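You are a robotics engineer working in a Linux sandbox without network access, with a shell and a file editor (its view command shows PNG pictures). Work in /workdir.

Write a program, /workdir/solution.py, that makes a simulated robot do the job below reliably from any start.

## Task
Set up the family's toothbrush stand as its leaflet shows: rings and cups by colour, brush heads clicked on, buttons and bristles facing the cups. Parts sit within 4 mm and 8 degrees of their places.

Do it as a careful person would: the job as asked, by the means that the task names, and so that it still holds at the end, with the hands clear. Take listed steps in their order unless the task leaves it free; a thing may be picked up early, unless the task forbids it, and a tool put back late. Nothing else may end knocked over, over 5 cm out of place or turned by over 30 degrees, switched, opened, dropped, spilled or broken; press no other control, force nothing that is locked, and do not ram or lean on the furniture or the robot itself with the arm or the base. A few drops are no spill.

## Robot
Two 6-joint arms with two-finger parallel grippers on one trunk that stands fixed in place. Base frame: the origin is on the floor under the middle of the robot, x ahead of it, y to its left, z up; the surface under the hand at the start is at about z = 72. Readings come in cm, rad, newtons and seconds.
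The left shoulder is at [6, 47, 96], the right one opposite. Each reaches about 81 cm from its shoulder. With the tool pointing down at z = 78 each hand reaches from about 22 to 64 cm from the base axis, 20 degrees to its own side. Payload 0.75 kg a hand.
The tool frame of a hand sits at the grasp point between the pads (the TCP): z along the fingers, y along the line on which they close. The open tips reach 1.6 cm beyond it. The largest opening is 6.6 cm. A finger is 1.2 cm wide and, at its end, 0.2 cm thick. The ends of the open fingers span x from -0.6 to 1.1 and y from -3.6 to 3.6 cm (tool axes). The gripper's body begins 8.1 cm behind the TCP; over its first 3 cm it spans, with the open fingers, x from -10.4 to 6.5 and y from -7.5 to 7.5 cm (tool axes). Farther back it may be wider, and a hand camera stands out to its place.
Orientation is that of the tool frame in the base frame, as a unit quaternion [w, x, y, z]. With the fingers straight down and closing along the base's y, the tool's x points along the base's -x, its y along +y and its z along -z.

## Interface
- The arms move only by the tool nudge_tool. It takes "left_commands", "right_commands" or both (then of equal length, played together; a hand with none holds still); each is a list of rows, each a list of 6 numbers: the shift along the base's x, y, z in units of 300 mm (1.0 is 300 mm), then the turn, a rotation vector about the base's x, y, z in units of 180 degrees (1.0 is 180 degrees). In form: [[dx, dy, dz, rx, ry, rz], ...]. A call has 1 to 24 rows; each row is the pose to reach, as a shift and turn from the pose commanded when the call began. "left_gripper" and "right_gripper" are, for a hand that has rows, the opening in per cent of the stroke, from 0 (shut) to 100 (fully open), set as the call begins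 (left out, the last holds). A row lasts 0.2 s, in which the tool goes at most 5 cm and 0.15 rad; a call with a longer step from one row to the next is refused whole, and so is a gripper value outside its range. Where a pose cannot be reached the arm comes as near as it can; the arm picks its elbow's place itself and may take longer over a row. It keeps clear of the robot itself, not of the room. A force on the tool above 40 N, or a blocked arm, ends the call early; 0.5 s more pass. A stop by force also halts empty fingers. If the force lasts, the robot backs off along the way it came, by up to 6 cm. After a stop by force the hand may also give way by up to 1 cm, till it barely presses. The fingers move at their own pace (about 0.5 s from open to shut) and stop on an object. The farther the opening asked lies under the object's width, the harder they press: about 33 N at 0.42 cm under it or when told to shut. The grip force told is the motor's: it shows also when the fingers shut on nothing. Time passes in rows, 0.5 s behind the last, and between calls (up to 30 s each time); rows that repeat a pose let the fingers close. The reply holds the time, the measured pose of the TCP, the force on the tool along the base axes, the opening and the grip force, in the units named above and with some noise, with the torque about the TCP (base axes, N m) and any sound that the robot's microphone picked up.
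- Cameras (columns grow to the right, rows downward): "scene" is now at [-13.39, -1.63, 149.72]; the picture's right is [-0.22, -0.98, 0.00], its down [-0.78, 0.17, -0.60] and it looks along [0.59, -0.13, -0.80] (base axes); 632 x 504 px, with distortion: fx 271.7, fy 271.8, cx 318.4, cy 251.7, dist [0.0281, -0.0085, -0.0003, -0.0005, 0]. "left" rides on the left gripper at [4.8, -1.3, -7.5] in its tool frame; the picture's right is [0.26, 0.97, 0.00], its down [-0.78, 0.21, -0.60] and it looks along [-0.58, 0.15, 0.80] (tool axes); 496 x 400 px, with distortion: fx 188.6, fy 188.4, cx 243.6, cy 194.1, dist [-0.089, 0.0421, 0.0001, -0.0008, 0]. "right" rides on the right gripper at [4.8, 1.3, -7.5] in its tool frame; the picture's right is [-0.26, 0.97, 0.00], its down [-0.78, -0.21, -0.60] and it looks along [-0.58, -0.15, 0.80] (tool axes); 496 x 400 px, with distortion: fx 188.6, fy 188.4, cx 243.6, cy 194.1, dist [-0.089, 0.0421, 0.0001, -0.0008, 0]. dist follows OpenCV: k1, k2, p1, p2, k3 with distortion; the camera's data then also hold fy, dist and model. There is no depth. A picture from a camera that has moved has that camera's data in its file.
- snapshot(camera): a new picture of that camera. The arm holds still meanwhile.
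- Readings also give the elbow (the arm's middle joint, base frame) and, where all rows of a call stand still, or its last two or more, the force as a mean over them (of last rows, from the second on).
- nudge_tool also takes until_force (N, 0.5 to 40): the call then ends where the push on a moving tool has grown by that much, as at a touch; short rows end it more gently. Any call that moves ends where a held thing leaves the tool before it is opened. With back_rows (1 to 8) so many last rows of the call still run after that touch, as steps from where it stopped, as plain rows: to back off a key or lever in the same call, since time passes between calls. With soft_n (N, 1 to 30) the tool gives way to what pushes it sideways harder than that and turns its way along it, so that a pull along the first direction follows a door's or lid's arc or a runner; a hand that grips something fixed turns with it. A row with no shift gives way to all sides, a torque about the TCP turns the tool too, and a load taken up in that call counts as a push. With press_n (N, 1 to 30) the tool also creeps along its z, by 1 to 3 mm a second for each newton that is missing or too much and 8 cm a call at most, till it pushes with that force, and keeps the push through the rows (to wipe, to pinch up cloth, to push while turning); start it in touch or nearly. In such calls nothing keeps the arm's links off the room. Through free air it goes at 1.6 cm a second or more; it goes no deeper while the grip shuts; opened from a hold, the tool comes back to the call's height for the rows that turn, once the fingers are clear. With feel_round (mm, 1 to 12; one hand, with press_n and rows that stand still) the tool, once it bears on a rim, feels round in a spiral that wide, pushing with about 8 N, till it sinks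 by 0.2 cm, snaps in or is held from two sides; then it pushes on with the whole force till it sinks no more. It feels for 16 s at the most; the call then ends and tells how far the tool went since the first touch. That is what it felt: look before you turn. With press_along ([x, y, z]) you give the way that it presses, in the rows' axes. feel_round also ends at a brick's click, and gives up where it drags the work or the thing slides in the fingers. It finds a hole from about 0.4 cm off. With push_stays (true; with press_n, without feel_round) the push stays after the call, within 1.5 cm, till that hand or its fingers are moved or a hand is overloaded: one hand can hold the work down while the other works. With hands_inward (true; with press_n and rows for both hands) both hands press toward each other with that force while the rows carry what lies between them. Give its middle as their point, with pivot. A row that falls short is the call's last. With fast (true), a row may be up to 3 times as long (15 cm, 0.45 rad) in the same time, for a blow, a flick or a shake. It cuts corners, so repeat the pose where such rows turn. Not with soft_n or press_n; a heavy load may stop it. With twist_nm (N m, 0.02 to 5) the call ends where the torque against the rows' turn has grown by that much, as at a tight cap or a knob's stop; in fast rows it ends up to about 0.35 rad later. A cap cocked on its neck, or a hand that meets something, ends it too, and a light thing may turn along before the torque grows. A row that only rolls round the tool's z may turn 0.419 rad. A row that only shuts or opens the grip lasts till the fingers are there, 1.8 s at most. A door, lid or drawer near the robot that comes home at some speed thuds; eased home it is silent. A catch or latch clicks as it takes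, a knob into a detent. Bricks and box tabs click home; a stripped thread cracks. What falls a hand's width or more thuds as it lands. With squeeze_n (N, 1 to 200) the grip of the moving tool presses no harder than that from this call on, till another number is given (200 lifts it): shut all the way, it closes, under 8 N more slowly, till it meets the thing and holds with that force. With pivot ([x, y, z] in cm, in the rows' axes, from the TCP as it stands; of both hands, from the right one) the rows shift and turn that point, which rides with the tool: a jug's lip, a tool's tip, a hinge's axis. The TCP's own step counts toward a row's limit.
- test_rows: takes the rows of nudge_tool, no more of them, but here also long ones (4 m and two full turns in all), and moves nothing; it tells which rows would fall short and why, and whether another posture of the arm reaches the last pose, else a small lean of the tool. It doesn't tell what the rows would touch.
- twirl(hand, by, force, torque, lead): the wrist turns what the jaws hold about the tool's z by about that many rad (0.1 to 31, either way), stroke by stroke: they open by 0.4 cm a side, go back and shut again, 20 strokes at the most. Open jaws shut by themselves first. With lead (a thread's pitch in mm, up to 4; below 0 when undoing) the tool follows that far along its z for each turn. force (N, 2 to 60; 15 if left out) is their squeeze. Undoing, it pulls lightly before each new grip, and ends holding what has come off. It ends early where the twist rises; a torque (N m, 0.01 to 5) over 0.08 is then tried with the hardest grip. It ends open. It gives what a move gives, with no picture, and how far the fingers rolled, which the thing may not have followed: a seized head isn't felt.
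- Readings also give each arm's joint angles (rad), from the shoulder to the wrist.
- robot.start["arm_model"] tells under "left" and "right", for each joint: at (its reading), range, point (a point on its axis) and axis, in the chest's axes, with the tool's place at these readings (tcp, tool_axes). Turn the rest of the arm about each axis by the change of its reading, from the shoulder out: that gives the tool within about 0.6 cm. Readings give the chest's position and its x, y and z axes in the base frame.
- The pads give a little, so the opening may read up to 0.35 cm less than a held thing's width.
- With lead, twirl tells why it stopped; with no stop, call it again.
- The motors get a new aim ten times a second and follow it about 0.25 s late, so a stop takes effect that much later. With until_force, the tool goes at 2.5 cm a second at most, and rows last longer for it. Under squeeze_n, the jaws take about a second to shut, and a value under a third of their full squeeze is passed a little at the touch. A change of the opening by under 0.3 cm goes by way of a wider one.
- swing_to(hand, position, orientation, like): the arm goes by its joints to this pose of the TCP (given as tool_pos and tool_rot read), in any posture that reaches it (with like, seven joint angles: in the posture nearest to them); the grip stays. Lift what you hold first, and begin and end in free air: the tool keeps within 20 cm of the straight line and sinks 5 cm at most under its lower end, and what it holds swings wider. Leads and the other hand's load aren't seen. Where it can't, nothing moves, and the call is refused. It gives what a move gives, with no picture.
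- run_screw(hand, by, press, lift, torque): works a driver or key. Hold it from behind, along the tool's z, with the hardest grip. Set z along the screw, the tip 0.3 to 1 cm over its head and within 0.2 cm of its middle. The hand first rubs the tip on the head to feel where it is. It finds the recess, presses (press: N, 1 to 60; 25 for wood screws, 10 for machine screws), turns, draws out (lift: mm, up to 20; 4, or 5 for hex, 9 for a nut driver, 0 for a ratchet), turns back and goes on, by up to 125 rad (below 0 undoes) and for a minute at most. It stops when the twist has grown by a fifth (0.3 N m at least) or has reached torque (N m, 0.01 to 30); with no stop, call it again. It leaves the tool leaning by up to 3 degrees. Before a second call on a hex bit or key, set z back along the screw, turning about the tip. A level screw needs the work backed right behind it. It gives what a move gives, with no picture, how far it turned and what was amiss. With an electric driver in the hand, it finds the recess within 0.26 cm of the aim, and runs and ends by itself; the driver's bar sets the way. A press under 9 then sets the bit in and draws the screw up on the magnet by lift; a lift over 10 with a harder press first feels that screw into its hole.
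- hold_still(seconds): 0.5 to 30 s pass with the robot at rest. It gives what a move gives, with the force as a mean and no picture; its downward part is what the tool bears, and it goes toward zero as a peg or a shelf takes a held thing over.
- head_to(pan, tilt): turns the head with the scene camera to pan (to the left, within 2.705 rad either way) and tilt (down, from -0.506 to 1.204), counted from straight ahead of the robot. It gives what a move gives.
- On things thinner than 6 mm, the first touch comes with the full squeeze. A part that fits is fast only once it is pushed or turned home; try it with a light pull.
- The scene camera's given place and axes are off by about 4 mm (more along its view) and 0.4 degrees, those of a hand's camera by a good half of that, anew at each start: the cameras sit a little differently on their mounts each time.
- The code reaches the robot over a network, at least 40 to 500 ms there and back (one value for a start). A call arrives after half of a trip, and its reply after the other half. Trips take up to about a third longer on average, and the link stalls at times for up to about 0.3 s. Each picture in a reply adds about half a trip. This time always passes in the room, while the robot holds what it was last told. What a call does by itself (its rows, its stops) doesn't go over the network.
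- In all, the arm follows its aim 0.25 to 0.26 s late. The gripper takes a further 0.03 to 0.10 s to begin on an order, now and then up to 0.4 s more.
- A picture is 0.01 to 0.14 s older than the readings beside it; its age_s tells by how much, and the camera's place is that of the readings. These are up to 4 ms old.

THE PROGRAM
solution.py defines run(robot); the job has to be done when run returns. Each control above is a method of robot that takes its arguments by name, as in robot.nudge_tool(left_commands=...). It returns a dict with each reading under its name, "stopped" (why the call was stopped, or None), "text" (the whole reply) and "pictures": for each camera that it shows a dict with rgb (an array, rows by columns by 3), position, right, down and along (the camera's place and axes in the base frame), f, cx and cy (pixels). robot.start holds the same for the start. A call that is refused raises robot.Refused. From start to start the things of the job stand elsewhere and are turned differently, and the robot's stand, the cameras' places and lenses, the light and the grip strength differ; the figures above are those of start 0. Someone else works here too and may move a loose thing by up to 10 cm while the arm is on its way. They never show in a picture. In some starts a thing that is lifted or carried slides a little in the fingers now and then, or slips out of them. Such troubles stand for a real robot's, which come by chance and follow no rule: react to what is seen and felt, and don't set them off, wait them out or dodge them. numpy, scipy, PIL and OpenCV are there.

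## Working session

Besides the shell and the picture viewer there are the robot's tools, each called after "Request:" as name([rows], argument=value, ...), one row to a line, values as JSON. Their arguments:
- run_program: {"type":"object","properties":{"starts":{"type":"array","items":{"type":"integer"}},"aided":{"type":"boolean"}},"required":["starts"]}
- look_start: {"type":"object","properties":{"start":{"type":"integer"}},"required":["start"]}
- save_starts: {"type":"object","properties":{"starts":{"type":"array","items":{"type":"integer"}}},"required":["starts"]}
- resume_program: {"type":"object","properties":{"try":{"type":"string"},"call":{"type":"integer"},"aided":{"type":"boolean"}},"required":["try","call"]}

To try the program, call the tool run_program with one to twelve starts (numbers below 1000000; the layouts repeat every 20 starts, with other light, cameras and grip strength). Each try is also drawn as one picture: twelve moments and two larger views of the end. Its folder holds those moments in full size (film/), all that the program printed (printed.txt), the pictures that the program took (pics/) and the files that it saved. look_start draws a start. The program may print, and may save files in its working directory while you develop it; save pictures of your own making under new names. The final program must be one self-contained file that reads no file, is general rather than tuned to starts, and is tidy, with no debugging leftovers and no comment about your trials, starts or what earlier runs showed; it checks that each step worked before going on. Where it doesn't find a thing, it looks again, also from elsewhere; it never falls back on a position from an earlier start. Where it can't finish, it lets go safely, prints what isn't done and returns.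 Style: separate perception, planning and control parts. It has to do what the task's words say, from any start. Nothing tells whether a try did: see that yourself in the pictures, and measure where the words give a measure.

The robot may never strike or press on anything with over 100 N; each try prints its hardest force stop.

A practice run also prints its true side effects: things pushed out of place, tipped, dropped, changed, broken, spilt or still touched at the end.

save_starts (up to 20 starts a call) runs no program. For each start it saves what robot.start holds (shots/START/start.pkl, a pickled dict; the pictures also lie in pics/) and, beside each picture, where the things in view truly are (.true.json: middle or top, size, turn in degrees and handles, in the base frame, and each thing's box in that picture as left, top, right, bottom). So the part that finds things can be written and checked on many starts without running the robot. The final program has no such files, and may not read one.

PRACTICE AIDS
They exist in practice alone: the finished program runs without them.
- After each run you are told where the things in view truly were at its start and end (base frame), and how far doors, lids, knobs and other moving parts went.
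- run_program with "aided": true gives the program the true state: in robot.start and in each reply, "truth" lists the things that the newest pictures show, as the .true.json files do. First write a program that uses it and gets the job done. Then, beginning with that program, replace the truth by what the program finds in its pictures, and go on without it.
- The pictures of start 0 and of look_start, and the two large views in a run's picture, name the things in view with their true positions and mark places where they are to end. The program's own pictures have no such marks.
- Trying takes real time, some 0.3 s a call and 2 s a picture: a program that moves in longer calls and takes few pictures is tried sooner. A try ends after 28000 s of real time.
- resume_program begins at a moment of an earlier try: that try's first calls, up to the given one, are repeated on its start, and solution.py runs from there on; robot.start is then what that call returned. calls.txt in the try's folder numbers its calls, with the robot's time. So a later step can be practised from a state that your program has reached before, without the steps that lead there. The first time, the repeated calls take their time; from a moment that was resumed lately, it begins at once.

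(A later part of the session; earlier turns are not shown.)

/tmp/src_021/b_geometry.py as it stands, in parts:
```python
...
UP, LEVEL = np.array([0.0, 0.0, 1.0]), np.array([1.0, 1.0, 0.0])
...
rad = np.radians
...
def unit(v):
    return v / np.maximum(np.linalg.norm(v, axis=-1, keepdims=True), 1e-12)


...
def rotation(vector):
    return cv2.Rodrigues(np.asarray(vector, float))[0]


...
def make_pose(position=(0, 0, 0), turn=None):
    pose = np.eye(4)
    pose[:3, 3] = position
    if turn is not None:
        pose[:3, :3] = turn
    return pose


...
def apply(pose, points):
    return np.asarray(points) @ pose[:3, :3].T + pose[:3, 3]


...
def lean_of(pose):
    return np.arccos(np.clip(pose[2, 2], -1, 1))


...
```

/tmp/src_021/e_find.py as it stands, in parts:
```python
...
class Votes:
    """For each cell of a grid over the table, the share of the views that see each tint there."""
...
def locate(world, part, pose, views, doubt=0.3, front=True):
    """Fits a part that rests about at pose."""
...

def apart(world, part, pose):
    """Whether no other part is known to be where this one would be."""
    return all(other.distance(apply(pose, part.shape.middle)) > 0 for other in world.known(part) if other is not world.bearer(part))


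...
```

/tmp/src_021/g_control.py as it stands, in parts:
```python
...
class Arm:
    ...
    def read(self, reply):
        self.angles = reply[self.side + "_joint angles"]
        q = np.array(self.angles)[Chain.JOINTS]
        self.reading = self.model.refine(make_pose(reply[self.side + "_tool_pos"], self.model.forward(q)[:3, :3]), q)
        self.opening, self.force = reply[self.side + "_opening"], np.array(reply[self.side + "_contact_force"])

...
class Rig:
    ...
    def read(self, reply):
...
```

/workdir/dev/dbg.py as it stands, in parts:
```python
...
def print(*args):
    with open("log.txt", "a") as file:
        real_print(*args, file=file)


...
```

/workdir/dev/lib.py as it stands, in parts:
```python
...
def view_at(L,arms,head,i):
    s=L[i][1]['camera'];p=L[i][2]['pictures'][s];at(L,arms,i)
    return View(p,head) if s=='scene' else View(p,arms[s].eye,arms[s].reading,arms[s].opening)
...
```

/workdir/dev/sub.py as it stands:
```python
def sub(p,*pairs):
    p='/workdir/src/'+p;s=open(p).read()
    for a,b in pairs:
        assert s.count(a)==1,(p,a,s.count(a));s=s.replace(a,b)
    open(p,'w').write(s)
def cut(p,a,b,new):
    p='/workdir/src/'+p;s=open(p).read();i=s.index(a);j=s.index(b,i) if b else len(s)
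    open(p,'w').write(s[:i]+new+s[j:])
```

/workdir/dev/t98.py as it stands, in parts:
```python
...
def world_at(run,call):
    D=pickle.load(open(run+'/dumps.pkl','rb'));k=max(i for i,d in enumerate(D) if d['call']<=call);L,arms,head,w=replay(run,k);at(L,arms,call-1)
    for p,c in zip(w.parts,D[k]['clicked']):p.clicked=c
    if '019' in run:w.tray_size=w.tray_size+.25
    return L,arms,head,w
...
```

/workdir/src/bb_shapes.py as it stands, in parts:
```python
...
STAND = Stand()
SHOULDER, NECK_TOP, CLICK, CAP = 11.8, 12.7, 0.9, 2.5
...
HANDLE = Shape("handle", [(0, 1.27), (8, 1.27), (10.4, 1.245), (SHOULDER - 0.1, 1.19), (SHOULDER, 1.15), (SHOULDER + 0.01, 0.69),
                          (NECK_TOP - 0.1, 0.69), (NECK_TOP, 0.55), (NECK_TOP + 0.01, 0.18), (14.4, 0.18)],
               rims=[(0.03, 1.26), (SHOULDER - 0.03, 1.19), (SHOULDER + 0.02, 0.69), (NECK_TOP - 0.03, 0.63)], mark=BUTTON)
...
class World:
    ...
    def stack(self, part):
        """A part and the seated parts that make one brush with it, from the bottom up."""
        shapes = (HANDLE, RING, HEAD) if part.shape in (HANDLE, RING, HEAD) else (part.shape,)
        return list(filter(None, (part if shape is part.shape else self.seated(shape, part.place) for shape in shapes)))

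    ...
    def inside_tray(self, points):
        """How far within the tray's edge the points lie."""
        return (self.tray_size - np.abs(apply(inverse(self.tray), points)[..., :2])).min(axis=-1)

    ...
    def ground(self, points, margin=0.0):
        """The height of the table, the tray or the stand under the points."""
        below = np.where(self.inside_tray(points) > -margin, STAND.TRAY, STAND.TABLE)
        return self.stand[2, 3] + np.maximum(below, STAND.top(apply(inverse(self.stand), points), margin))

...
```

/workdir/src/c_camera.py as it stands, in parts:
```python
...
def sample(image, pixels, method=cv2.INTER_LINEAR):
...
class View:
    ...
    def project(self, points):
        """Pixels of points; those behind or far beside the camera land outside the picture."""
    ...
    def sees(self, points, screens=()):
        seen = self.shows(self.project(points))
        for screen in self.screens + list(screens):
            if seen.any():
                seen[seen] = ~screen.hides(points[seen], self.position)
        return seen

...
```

View /tmp/o.png

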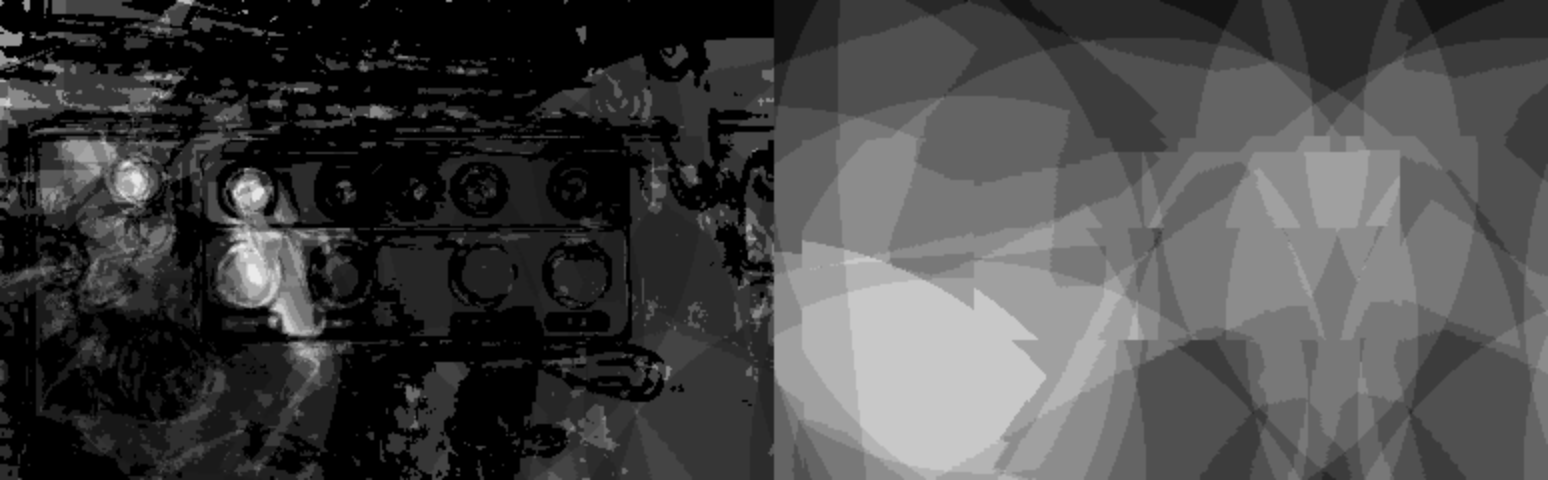

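```bash
cd /workdir; python3 - <<'E'
exec(open('/workdir/dev/sub.py').read())
sub('e_find.py',
('''def apart(world, part, pose):''','''class Flanks:
    """How well one view shows edges along both sides of a rod that runs through each of some points."""

    def __init__(self, view, points, radius):
        grey = cv2.GaussianBlur(view.rgb.mean(axis=2, dtype=np.float32), (0, 0), 1.0)
        self.gradient = np.dstack([cv2.Scharr(grey, cv2.CV_32F, dx, 1 - dx, scale=1 / 32) for dx in (1, 0)])
        self.seen = view.sees(points) & (np.linalg.norm(points - view.position, axis=1) < view.focal / 4)
        points = points[self.seen]
        self.pixels, self.rays = view.project(points), unit(points - view.position)
        self.slopes = np.stack([view.project(points + radius * axis) - self.pixels for axis in np.eye(3)], -1)

    def along(self, axis):
        way = unit(self.slopes @ axis)
        side = (self.slopes @ unit(np.cross(axis, self.rays))[..., None])[..., 0]
        gx, gy = np.moveaxis(sample(self.gradient, [self.pixels + side, self.pixels - side]), -1, 0)
        clean = np.maximum(np.abs(gy * way[:, 0] - gx * way[:, 1]) - 1.5 * np.abs(gx * way[:, 0] + gy * way[:, 1]) - 0.5, 0)
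        strength = np.zeros(len(self.seen))
        strength[self.seen] = np.sqrt((clean / (clean + 3)).prod(axis=0))
        return strength


def fallen_handles(world, views, count):
    """Likely poses of a handle whose colour doesn't set it off, as on the stand, or that lies propped up on something."""
    votes = Votes(views, lambda points: world.stand[2, 3] + STAND.TABLE + 1, 16)
    room = (votes.shares["pale"] > 0.45) & (votes.cells[..., 2] > world.ground(votes.base) + 0.7) & (world.inside_tray(votes.base) > -6)
    cells, points, options = np.argwhere(room), votes.cells[room], []
    flanks = [Flanks(view, points, HANDLE.radius) for view in views]
    answer = np.zeros(room.shape, np.float32)
    for heading in rad(np.arange(0, 180, 6)):
        way = rotation(UP * heading)[:, 0]
        answer[room] = sum(each.along(way) for each in flanks) / (sum(each.seen for each in flanks) + 1.0)
        hopeful = np.argsort(-answer[room])[:len(points) // 5]
        for axis in unit(way + UP * np.arange(-0.56, 0.6, 0.08)[:, None]):
            steps = np.rint(np.outer(np.arange(-5, 6), np.roll(axis, 1)) / votes.CELL).astype(int)
            scores = answer[tuple(np.clip(cells[hopeful, None] + steps, 0, np.array(room.shape) - 1).T)].mean(axis=0)
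            options += [(scores[i], points[hopeful[i]], axis) for i in np.argsort(-scores)[:12]]
    for _ in range(count):
        if options:
            score, point, axis = max(options, key=lambda option: option[0])
            options = [o for o in options if abs(o[2] @ axis) < 0.96 or np.linalg.norm(np.cross(o[1] - point, axis)) > 1.2]
            print("  rod %.2f" % score, point.round(1), axis.round(2))  #DBG
            for way, offset in itertools.product((axis, -axis), (-1, 0, 1)):
                across = unit(np.cross(way, UP))
                yield make_pose(point - way * (SHOULDER / 2 + offset), np.c_[across, np.cross(way, across), way])


def apart(world, part, pose):'''))
E
cat > dev/t111.py <<'E'
exec(open('/workdir/dev/t98.py').read().split("if __name__")[0])
run='runs/021_start'+sys.argv[1];a,b=map(int,sys.argv[2:4])
L,arms,head,w=world_at(run,b)
V=[view_at(L,arms,head,i) for i in range(a,b) if L[i][0]=='snapshot']
print([ (t['centre'],t.get('tilt')) for t in L[b-1][2]['truth'] if 'handle' in t['name']])
part=next(p for p in w.parts if p.pose is None or lean_of(p.pose)>1);part.pose=None
t0=time.time();P=list(fallen_handles(w,V,6));print(time.time()-t0)
for k in range(0,len(P),6):
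    F=[locate(w,part,pose,V) for pose in P[k:k+6]];f=max(F,key=lambda f:f.merit);print(['%.2f'%f.support for f in F],'%.2f mark %.2f n %d'%(f.support,f.mark,f.count),apply(f.pose,HANDLE.middle),np.degrees(lean_of(f.pose)))
print(time.time()-t0)
E
export OMP_NUM_THREADS=1 OPENBLAS_NUM_THREADS=1; python3 dev/t111.py 6 58 99;python3 dev/t111.py 7 104 145
```

```text
[([51.1, 20.7, 76.2], 99), ([57.5, -10.5, 80.1], 0), ([52.0, 37.2, 80.1], 0), ([52.0, -15.2, 80.1], 0)]
  rod 0.40 [52.6 21.2 76.4] [0.9  0.4  0.16]
  rod 0.38 [67.  24.4 76.4] [0.   0.93 0.37]
  rod 0.37 [66.6 15.4 77.8] [0.   0.99 0.16]
  rod 0.34 [52.2 21.2 76.9] [ 0.94  0.31 -0.16]
  rod 0.33 [65.7 12.2 79.6] [0. 1. 0.]
  rod 0.33 [53.1 23.9 77.3] [0.94 0.31 0.16]
3.5669467449188232
['0.36', '0.42', '0.35', '0.37', '0.48', '0.47'] 0.48 mark 0.00 n 1105 [51.659 20.701 76.465] 98.33025440606133
['0.24', '0.24', '0.24', '0.25', '0.24', '0.26'] 0.26 mark 0.01 n 1123 [66.96  24.187 76.577] 114.12787000356622
['0.23', '0.23', '0.24', '0.25', '0.24', '0.23'] 0.25 mark 0.00 n 1181 [66.65  12.54  77.733] 98.08891028305504
['0.42', '0.36', '0.29', '0.29', '0.46', '0.38'] 0.46 mark 0.00 n 1125 [51.629 20.684 76.568] 96.61331099991284
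['0.28', '0.25', '0.25', '0.25', '0.23', '0.24'] 0.28 mark 0.01 n 1116 [65.756 14.48  78.961] 90.50045080750041
['0.25', '0.25', '0.27', '0.26', '0.28', '0.25'] 0.27 mark 0.48 n 1178 [53.786 24.381 77.111] 79.72864708808721
8.401155471801758
[([62.1, 11.2, 80.7], 0), ([62.5, -15.5, 80.1], 0), ([52.1, 37.5, 74.2], 103), ([57.0, -20.2, 80.1], 0)]
  rod 0.73 [53.1 37.  74.7] [-0.73  0.66 -0.16]
  rod 0.68 [52.6 37.4 74.3] [-0.65  0.58 -0.49]
  rod 0.55 [53.5 36.5 75.2] [-0.8   0.58  0.16]
  rod 0.54 [53.5 37.  73.4] [-0.73  0.53 -0.43]
  rod 0.51 [52.2 37.9 73.8] [-0.8   0.58  0.16]
  rod 0.48 [52.2 37.9 73.4] [-0.76  0.44  0.49]
3.802232503890991
['0.54', '0.76', '0.76', '0.52', '0.67', '0.53'] 0.76 mark 0.00 n 1204 [52.248 37.625 74.51 ] 103.4108126037282
['0.50', '0.57', '0.76', '0.67', '0.53', '0.43'] 0.76 mark 0.00 n 1204 [52.25  37.625 74.504] 103.44635751334208
['0.70', '0.75', '0.41', '0.48', '0.65', '0.55'] 0.75 mark 0.00 n 1205 [52.246 37.623 74.525] 103.32934273000578
['0.45', '0.76', '0.56', '0.65', '0.67', '0.53'] 0.76 mark 0.00 n 1210 [52.254 37.626 74.49 ] 103.46641956902695
['0.45', '0.51', '0.76', '0.48', '0.47', '0.37'] 0.76 mark 0.00 n 1204 [52.249 37.626 74.503] 103.38762028673473
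['0.35', '0.36', '0.36', '0.39', '0.37', '0.35'] 0.39 mark 0.18 n 1102 [54.665 36.652 72.828] 107.15787869819003
8.655107021331787
```

```bash
cd /workdir; wc src/*.py; cat src/e_find.py
```

```text
    15     67    460 src/a_head.py
   171    770   6291 src/b_geometry.py
   369   2578  19161 src/bb_shapes.py
   229   1287  11613 src/c_camera.py
   187   1321  10671 src/d_fit.py
   363   2628  21143 src/e_find.py
   453   3238  25651 src/f_plan.py
   219   1246  11196 src/g_control.py
   527   2901  26259 src/h_task.py
  2533  16036 132445 total


# ======================================================================================
# Perception: finding the stand and the parts
# ======================================================================================

def balance_colours(views):
    """Sets each eye's gain so that the tray's grey mat looks the same to all."""
    middle = np.array([(x, y, 72.5) for x in range(32, 52) for y in range(-18, 19)], float)
    for eye in {view.eye for view in views}:
        rgb = np.vstack([sample(v.rgb, v.project(middle[v.sees(middle)])) for v in views if v.eye is eye]).astype(float)
        grey = rgb[(rgb[:, 0] < 1.08 * rgb[:, 2]) & (np.ptp(rgb, axis=1) < 0.25 * rgb[:, 1]) & (rgb[:, 1] > 55)]
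        if len(grey) > 50:
            darker = grey[grey[:, 1] < 1.25 * np.percentile(grey[:, 1], 35)]
            eye.gain = np.array([108, 113, 118]) / darker[:, 1].mean() / np.median(darker / darker[:, 1:2], axis=0)


def resting(shape, turn):
    """The pose in which a shape, turned about so, rests on the level z = 0 with its middle over the origin."""
    across = np.cross(UP, turn[:, 2])
    turns = [rotation(across * pitch) @ turn for pitch in rad(np.arange(-8, 9))]
    turn = min(turns, key=lambda t: t[2] @ shape.middle - (shape.cloud @ t[2]).min())
    return make_pose(np.r_[-turn[:2] @ shape.middle, -(shape.cloud @ turn[2]).min()], turn)


def contrast(within, round_about):
    return within / within.sum() - round_about / round_about.sum()


class Votes:
    """For each cell of a grid over the table, the share of the views that see each tint there."""

    CELL = 0.45

    def __init__(self, views, floor, layers):
        """floor gives the height of the lowest layer at the grid's points."""
        x, y = np.meshgrid(np.arange(18, 82, self.CELL), np.arange(-58, 54, self.CELL), indexing="ij")
        self.base = np.stack([x, y, 0 * x], -1)
        self.base[..., 2] = floor(self.base)
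        self.cells = self.base + UP * self.CELL * np.arange(layers)[:, None, None, None]
        counts = np.zeros((len(TINTS),) + self.cells.shape[:3], np.uint8)
        for view in views:
            tints = np.array([view.tints_at(layer) for layer in self.cells])
            for index, count in enumerate(counts):
                count += tints == index
        self.seen = len(views) - counts[0]
        self.shares = {name: count / (self.seen + np.float32(0.7)) for name, count in zip(TINTS, counts)}

    def match(self, tint, kernel):
        return sum(cv2.filter2D(layer, -1, weights, borderType=cv2.BORDER_REPLICATE)
                   for layer, weights in zip(self.shares[tint], kernel) if weights.any())

    def offsets(self, reach, layers):
        steps = np.arange(-int(reach / self.CELL), int(reach / self.CELL) + 1) * self.CELL
        z, x, y = np.meshgrid(np.arange(layers) * self.CELL, steps, steps, indexing="ij")
        return np.stack([x, y, z], -1)

    def candidates(self, shape, tint, poses, count):
        """The best places for a shape that is of the tint within and of other tints round about."""
        scores = []
        for pose in poses:
            local = apply(inverse(pose), self.offsets(shape.extent + 1.5, len(self.cells)) + UP * self.CELL)
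            distance = shape.distance(local)
            within = (distance < 0.02) & (local[..., 2] > shape.plain[0]) & (local[..., 2] < shape.plain[1])
            round_about = (distance > 0.45) & (distance < 1.2)
            if shape is RING and pose[2, 2] > 0.9:
                within &= distance > -0.6
                round_about[2:] = False
            scores.append(self.match(tint, contrast(within, round_about)))
        best, which = np.max(scores, axis=0), np.argmax(scores, axis=0)
        peaks = np.argwhere(best >= cv2.dilate(best, np.ones((7, 7))))
        peaks = sorted(map(tuple, peaks), key=lambda cell: -best[cell])[:count]
        return [(best[cell], shifted(poses[which[cell]], self.base[cell] - UP * self.CELL)) for cell in peaks]

    def forget(self, part):
        near = np.linalg.norm(self.base[..., :2] - part.middle[:2], axis=-1) < part.shape.extent + 1
        cells = np.zeros(self.seen.shape, bool)
        cells[:, near] = part.distance(self.cells[:, near]) < 0.6
        self.shares[part.colour][cells] = 0

    def clutter(self, world):
        """Points on what else stands about: holders on the tray, cloths beside it and the leaflet behind it."""
        inside, local = world.inside_tray(self.base), apply(inverse(world.stand), self.base)
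        holders = (self.shares["wood"][1] > 0.5) & (inside > 1.2) & ~world.on_stand(self.base, 1.0)
        cloths = (sum(self.shares[tint][2] for tint in COLOURS) > 0.72) & (inside < -1)
        leaflet = (self.shares["pale"][1] > 0.7) & (inside < -2) & (local[..., 0] > 5) & (np.abs(local[..., 1]) < 20)
        for part in world.known():
            cloths &= part.distance(self.cells[2]) > 2
            leaflet &= part.distance(self.cells[1]) > 1.5
        leaflet = cv2.morphologyEx(leaflet.astype(np.uint8), cv2.MORPH_OPEN, np.ones((1, 9))) > 0
        leaflet &= ~np.roll(leaflet, 1, axis=0)
        lean = UP + 0.2 * world.stand[:3, 0]
        points = np.vstack([self.cells[1][holders], self.cells[5][cloths]] + [self.base[leaflet] + lean * z for z in range(22)])
        return points[np.unique(np.floor(points / 0.9), axis=0, return_index=True)[1]]


def find_stand(world, views):
    """Finds the stand by its rows of coloured labels and socket rims, and then the tray's outline."""
    votes = Votes(views, lambda points: 71.0, 15)
    x, y, _ = np.moveaxis(votes.offsets(3.5, 1)[0], -1, 0)
    label, rim, marks = np.maximum(np.abs(x) - 0.6, np.abs(y) - 2.2), np.abs(np.hypot(x, y) - 1.77) - 0.2, []
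    for colour, place in zip(COLOURS, STAND.PLACES):
        for edge, ahead, lift in ((label, STAND.LABELS, 0), (rim, 0, 2)):
            kernel = contrast(edge < 0, (edge > 0.4) & (edge < 1))
            answer = [cv2.filter2D(layer, -1, kernel) for layer in votes.shares[colour][lift:lift + 13]]
            marks.append((np.array([ahead, place, 0]), np.sqrt(np.maximum(answer, 0))))
    best = (0, None)
    for yaw in rad(np.arange(-36, 37, 2)):
        score = np.mean([np.roll(answer, np.rint(-rotation(UP * yaw) @ spot / votes.CELL).astype(int)[:2], axis=(1, 2))
                         for spot, answer in marks], axis=0)
        cell = np.unravel_index(score.argmax(), score.shape)
        if score[cell] > best[0]:
            best = score[cell], upright(votes.cells[cell] - UP * STAND.DECK, yaw)
    fit = Fit(STAND, best[1], views, freedom(0.3, (0, 0, 0.025))) if best[0] > 0.2 else None
    print("stand", best[0], fit and fit.support)  #DBG
    if not fit or fit.support < 0.3:
        raise Trouble("the stand wasn't found")
    world.stand = fit.pose
    votes = Votes(views, lambda points: world.stand[2, 3] + STAND.TRAY, 1)
    mat = (votes.shares["mat"][0] > 0.3) | world.on_stand(votes.base)
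    mat = cv2.morphologyEx(mat.astype(np.uint8), cv2.MORPH_OPEN, np.ones((5, 5)))
    _, regions, sizes, _ = cv2.connectedComponentsWithStats(mat)
    local = apply(inverse(world.stand), votes.base[regions == 1 + sizes[1:, cv2.CC_STAT_AREA].argmax()])
    low, high = np.percentile(local, [0.3, 99.7], axis=0)
    world.tray, world.tray_size = world.stand @ make_pose((low + high) / 2), (high - low)[:2] / 2 + 1.15


def best_views(views, pose, shape, screens, count=7):
    points = apply(pose, shape.cloud[::max(1, len(shape.cloud) // 20)])
    worth = [v.sees(points, screens).mean() * v.focal / np.linalg.norm(v.position - points.mean(axis=0)) for v in views]
    return [views[i] for i in np.argsort(worth)[::-1][:count] if worth[i] > 0]


def screens_near(world, pose, *but):
    return [world] + [p for p in world.known(*but) if np.linalg.norm((p.middle - pose[:3, 3])[:2]) < 16]


def find_front(fit, shape, views, screens, least):
    """Turns a fit to the shape's mark, if the views show it at least so well."""
    if shape.mark and fit.count:
        turned, fit.mark = turn_to_mark(shape, fit.pose, [fit.aligned(view) for view in views], screens)
        if fit.mark > least:
            fit.pose = turned
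    return fit


def perches(world, shape, pose):
    """Other poses that a part found about at pose may have: at the tray's edge, a ring may lean on it or lie beside it."""
    middle = apply(pose, shape.middle)
    if shape is RING and abs(world.inside_tray(middle)) < 2:
        local = apply(inverse(world.tray), middle)
        axis = np.argmax(np.abs(local[:2]) - world.tray_size)
        hinge = np.cross(UP, world.tray[:3, axis]) * np.sign(local[axis])
        for level, lean in ((STAND.TRAY, 0), (STAND.TABLE, 0), (STAND.TABLE, rad(27)), (STAND.TABLE, rad(42))):
            height = world.stand[2, 3] + level + shape.radius * np.sin(lean) + shape.middle[2] * np.cos(lean)
            yield make_pose((*middle[:2], height), rotation(hinge * lean)) @ make_pose(-shape.middle)


def play_of(world, part, pose, doubt, front):
    """The freedom of a part that rests about at pose."""
    shape = part.shape
    level = lean_of(pose) < 0.06 and (part.seated or not world.on_stand(pose[:3, 3], shape.radius))
    if shape is RING:
        level &= abs(world.inside_tray(pose[:3, 3])) > 1.5
        return freedom((doubt, doubt, 0.06 if level else 0.5 * doubt), np.array([1, 1, 0]) * (0.01 if level else 0.4 * doubt), pose[:3, :3])
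    if level:
        return freedom((doubt, doubt, 0.06), (0.008, 0.008, 0.8 * doubt * (shape is TUBE and front)))
    return freedom(doubt, 0.3 * doubt * np.array([1, 1, 2 * (shape is TUBE and front)]), pose[:3, :3])


def locate(world, part, pose, views, doubt=0.3, front=True):
    """Fits a part that rests about at pose."""
    shape, screens = part.shape, screens_near(world, pose, part)
    views = best_views(views, pose, shape, screens)
    fits = [Fit(shape, start, views, play_of(world, part, start, doubt, front), screens=screens)
            for start in (pose, *perches(world, shape, pose))]
    fit = max(fits, key=lambda fit: fit.support + 0.03 * (fit is fits[0] and part.pose is pose))
    return find_front(fit, shape, views, screens, 0.02) if front else fit


def locate_held(world, part, tool, gripped, views):
    """Fits a part between the fingers, where it may have slid down or swung about their axis since it was gripped.

    Also tells whether it plainly lies otherwise than it did then.
    """
    across, both = tool[:3, 1], len(views) > 1
    upward = unit(UP - across * across[2])
    columns = freedom((0.18 if both else 0.08, 0.08, 0.35), (0.012, 0.12 if both and part.shape is not HEAD else 0.04, 0.012),
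                      np.c_[np.cross(across, upward), across, upward])
    if part.shape is TUBE and both:
        columns = np.c_[columns, np.r_[0, 0, 0, 0.1 * part.pose[:3, 2]]]
    options = dict(pivot=apply(tool, (0.3, 0, 0.6)), screens=screens_near(world, part.pose, part))
    first = patient_fit(part.shape, tool @ gripped, views, columns, **options)
    slides = (0, 1, 2, 3, 4.2) if part.shape in (HANDLE, TUBE) and lean_of(part.pose) < 0.6 else (0,)
    others = [Fit(part.shape, shifted(part.pose, -slide * part.pose[:3, 2]), views, columns, **options) for slide in slides]
    best = max(others, key=lambda fit: fit.support + 0.015 * (fit is others[0]))
    DEBUG["slides"] = [first] + others  #DBG
    return best if best.support > first.support + 0.04 else first, both and best.support > first.support + 0.08


def roll_of_held(pose, view):
    """By how much a held head is turned about its axis from this pose, as the hand's own camera sees it; None if it can't."""
    if abs(bearing_of(view, pose)) > rad(38):
        return None
    view = view.moved(np.zeros(3), 0.001)
    view.blocked, view.screens = np.zeros_like(view.blocked), []
    fit = Fit(HEAD, pose, [view], freedom((0.02, 0.08, 0.02), (0.015, 0.005, 0.015), view.tool[:3, :3]), pivot=apply(pose, UP * 1.5))
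    turned, merit = turn_to_mark(HEAD, fit.pose, [view], reach=rad(20))
    return yaw_of(inverse(fit.pose) @ turned) if merit > 0.7 else None


def locate_goal(world, part, views):
    """Where the part's place is by these views, the views aligned on what bears it, and whether that may be there at all."""
    handle, goal = world.bearer(part), world.goal(part)
    if handle:
        fit = Fit(HANDLE, handle.pose, views, freedom(0.25, (0.008, 0.008, 0)), screens=screens_near(world, goal, handle))
    else:
        fit = Fit(STAND, world.stand, views, freedom(0.25, (0, 0, 0.006)), pivot=goal[:3, 3], screens=screens_near(world, goal))
    print("   goal fit %.2f n %d spread %.2f" % (fit.support, fit.count, fit.spread), (world.goal(part, bearer=fit.pose) - goal)[:3, 3].round(2), [s.round(2) for s in fit.slips.values()])  #DBG
    if fit.support < 0.25:
        return goal, views, not handle or fit.support > 0.2 or fit.count < 60
    return world.goal(part, bearer=fit.pose), [fit.aligned(view) for view in views], True


def locate_seated(world, part, views):
    """Fits a part that should sit in its place; its pose is told as it lies to what bears it."""
    goal, views, _ = locate_goal(world, part, [view.moved(np.zeros(3), 0.2) for view in views])
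    screens = screens_near(world, goal, part)
    lean = {RING: 0.1, HEAD: 0.015 if part.clicked else 0.05}.get(part.shape, 0.02)
    columns = freedom(0.2, (lean, lean, 0.1 * (part.shape is TUBE)))
    fit = patient_fit(part.shape, upright(goal[:3, 3], yaw_of(part.pose)), views, columns, screens=screens)
    find_front(fit, part.shape, views, screens, 0.3)
    fit.pose = shifted(fit.pose, (world.goal(part) - goal)[:3, 3])
    return fit


def presence(world, part, view):
    """The share of a part's outline that a view shows in the part's tint; None if the view can't tell."""
    shape = part.shape
    cloud = shape.cloud[(shape.cloud[:, 2] >= shape.plain[0]) & (shape.cloud[:, 2] <= min(shape.plain[1], SHOULDER))]
    points = apply(part.pose, cloud[::max(1, len(cloud) // 60)])
    seen = view.sees(points, [world] + world.known(part))
    if seen.mean() < 0.6 or np.linalg.norm(view.position - part.middle) > view.focal * shape.radius / (6 if view.eye.chain else 1.8):
        return None
    tinted = cv2.dilate((view.tints == TINTS.index(part.colour)).astype(np.uint8), np.ones((3, 3)))
    return sample(tinted, view.project(points[seen]), cv2.INTER_NEAREST).mean()


def gone(world, parts, views):
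    """Those of the parts that these views should show and don't."""
    shares = {part: [share for view in views if (share := presence(world, part, view)) is not None] for part in parts}
    if any(s and min(s) < 0.5 for s in shares.values()): print("   presence", " ".join("%s%s:%s" % (p.shape.kind[:2], p.colour[0].upper() * (p.colour != "pale"), "/".join("%.0f" % (x * 10) for x in s)) for p, s in shares.items() if s and min(s) < 0.5))  #DBG
    return [part for part, seen in shares.items() if seen and max(seen) < 0.25]


def standing_poses(shape):
    return [upright((0, 0, 0), rad(yaw)) for yaw in (range(0, 180, 20) if shape is TUBE else [0])]


def lying_poses(shape):
    return [resting(shape, rotation(UP * rad(yaw)) @ rotation([0, np.pi / 2, 0])) for yaw in range(0, 360, 15)]


class Flanks:
    """How well one view shows edges along both sides of a rod that runs through each of some points."""

    def __init__(self, view, points, radius):
        grey = cv2.GaussianBlur(view.rgb.mean(axis=2, dtype=np.float32), (0, 0), 1.0)
        self.gradient = np.dstack([cv2.Scharr(grey, cv2.CV_32F, dx, 1 - dx, scale=1 / 32) for dx in (1, 0)])
        self.seen = view.sees(points) & (np.linalg.norm(points - view.position, axis=1) < view.focal / 4)
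        points = points[self.seen]
        self.pixels, self.rays = view.project(points), unit(points - view.position)
        self.slopes = np.stack([view.project(points + radius * axis) - self.pixels for axis in np.eye(3)], -1)

    def along(self, axis):
        way = unit(self.slopes @ axis)
        side = (self.slopes @ unit(np.cross(axis, self.rays))[..., None])[..., 0]
        gx, gy = np.moveaxis(sample(self.gradient, [self.pixels + side, self.pixels - side]), -1, 0)
        clean = np.maximum(np.abs(gy * way[:, 0] - gx * way[:, 1]) - 1.5 * np.abs(gx * way[:, 0] + gy * way[:, 1]) - 0.5, 0)
        strength = np.zeros(len(self.seen))
        strength[self.seen] = np.sqrt((clean / (clean + 3)).prod(axis=0))
        return strength


def fallen_handles(world, views, count):
    """Likely poses of a handle whose colour doesn't set it off, as on the stand, or that lies propped up on something."""
    votes = Votes(views, lambda points: world.stand[2, 3] + STAND.TABLE + 1, 16)
    room = (votes.shares["pale"] > 0.45) & (votes.cells[..., 2] > world.ground(votes.base) + 0.7) & (world.inside_tray(votes.base) > -6)
    cells, points, options = np.argwhere(room), votes.cells[room], []
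    flanks = [Flanks(view, points, HANDLE.radius) for view in views]
    answer = np.zeros(room.shape, np.float32)
    for heading in rad(np.arange(0, 180, 6)):
        way = rotation(UP * heading)[:, 0]
        answer[room] = sum(each.along(way) for each in flanks) / (sum(each.seen for each in flanks) + 1.0)
        hopeful = np.argsort(-answer[room])[:len(points) // 5]
        for axis in unit(way + UP * np.arange(-0.56, 0.6, 0.08)[:, None]):
            steps = np.rint(np.outer(np.arange(-5, 6), np.roll(axis, 1)) / votes.CELL).astype(int)
            scores = answer[tuple(np.clip(cells[hopeful, None] + steps, 0, np.array(room.shape) - 1).T)].mean(axis=0)
            options += [(scores[i], points[hopeful[i]], axis) for i in np.argsort(-scores)[:12]]
    for _ in range(count):
        if options:
            score, point, axis = max(options, key=lambda option: option[0])
            options = [o for o in options if abs(o[2] @ axis) < 0.96 or np.linalg.norm(np.cross(o[1] - point, axis)) > 1.2]
            print("  rod %.2f" % score, point.round(1), axis.round(2))  #DBG
            for way, offset in itertools.product((axis, -axis), (-1, 0, 1)):
                across = unit(np.cross(way, UP))
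                yield make_pose(point - way * (SHOULDER / 2 + offset), np.c_[across, np.cross(way, across), way])


def apart(world, part, pose):
    """Whether no other part is known to be where this one would be."""
    return all(other.distance(apply(pose, part.shape.middle)) > 0 for other in world.known(part) if other is not world.bearer(part))


def weigh(world, part, score, pose, views):
    """How likely a part is about at a pose for which the colours give this score, and its fitted pose."""
    if score < 0.15:
        return 0, None
    fit = locate(world, part, pose, views)
    print("  cand", part, "%.2f sup %.2f mark %.2f n %d lean %.0f" % (score, fit.support, fit.mark, fit.count, np.degrees(lean_of(fit.pose))), fit.pose[:3, 3].round(1))  #DBG
    if fit.support < 0.3 or not apart(world, part, fit.pose):
        return 0, None
    return fit.merit + score / 2 - 0.2 * world.on_stand(pose[:3, 3]), fit.pose


def find_standing(world, part, votes, views):
    """The pose of a part that plainly stands on the tray or the table, or None."""
    options = votes.candidates(part.shape, part.colour, standing_poses(part.shape), 6)
    fits = (weigh(world, part, score, pose, views) for score, pose in options if not world.on_stand(pose[:3, 3]))
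    return next((pose for likelihood, pose in fits if likelihood > 0.65), None)


def find_anyhow(world, part, votes, views):
    """The likeliest pose of a part that may stand, lie or have dropped into its place, or None."""
    options = (votes.candidates(part.shape, part.colour, standing_poses(part.shape), 4)
               + votes.candidates(part.shape, part.colour, lying_poses(part.shape), 10))
    if world.has_place(part.shape, part.place):
        options.append((0.55, world.goal(part)))
    likelihood, pose = max((weigh(world, part, *option, views) for option in options), key=lambda fit: fit[0])
    return pose if likelihood > 0.52 else None


def find_parts(world, views):
    """Finds each loose part anew where it was or else anywhere, and notes what else is about."""
    for part in world.known():
        fit = locate(world, part, part.pose, views)
        print("  again", part, part.seated, "%.2f mark %.2f n %d" % (fit.support, fit.mark, fit.count))  #DBG
        if part.seated and fit.count > 60 and fit.support < 0.22:
            world.unseat(part)
        if not part.seated and fit.merit > 0.42 + 0.08 * world.on_stand(part.pose[:3, 3]):
            part.pose = fit.pose
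        elif not part.seated:
            part.pose, part.faint, part.clicked = None, False, False
    votes = Votes(views, lambda points: world.ground(points) + Votes.CELL, 34)
    for part in world.known():
        votes.forget(part)
    for find, shape in itertools.product((find_standing, find_anyhow), (CUP, TUBE, HANDLE, HEAD, RING)):
        for part in world.parts:
            if part.shape is shape and part.pose is None:
                part.pose = find(world, part, votes, views)
                if part.pose is not None:
                    votes.forget(part)
    world.clutter = votes.clutter(world)
```

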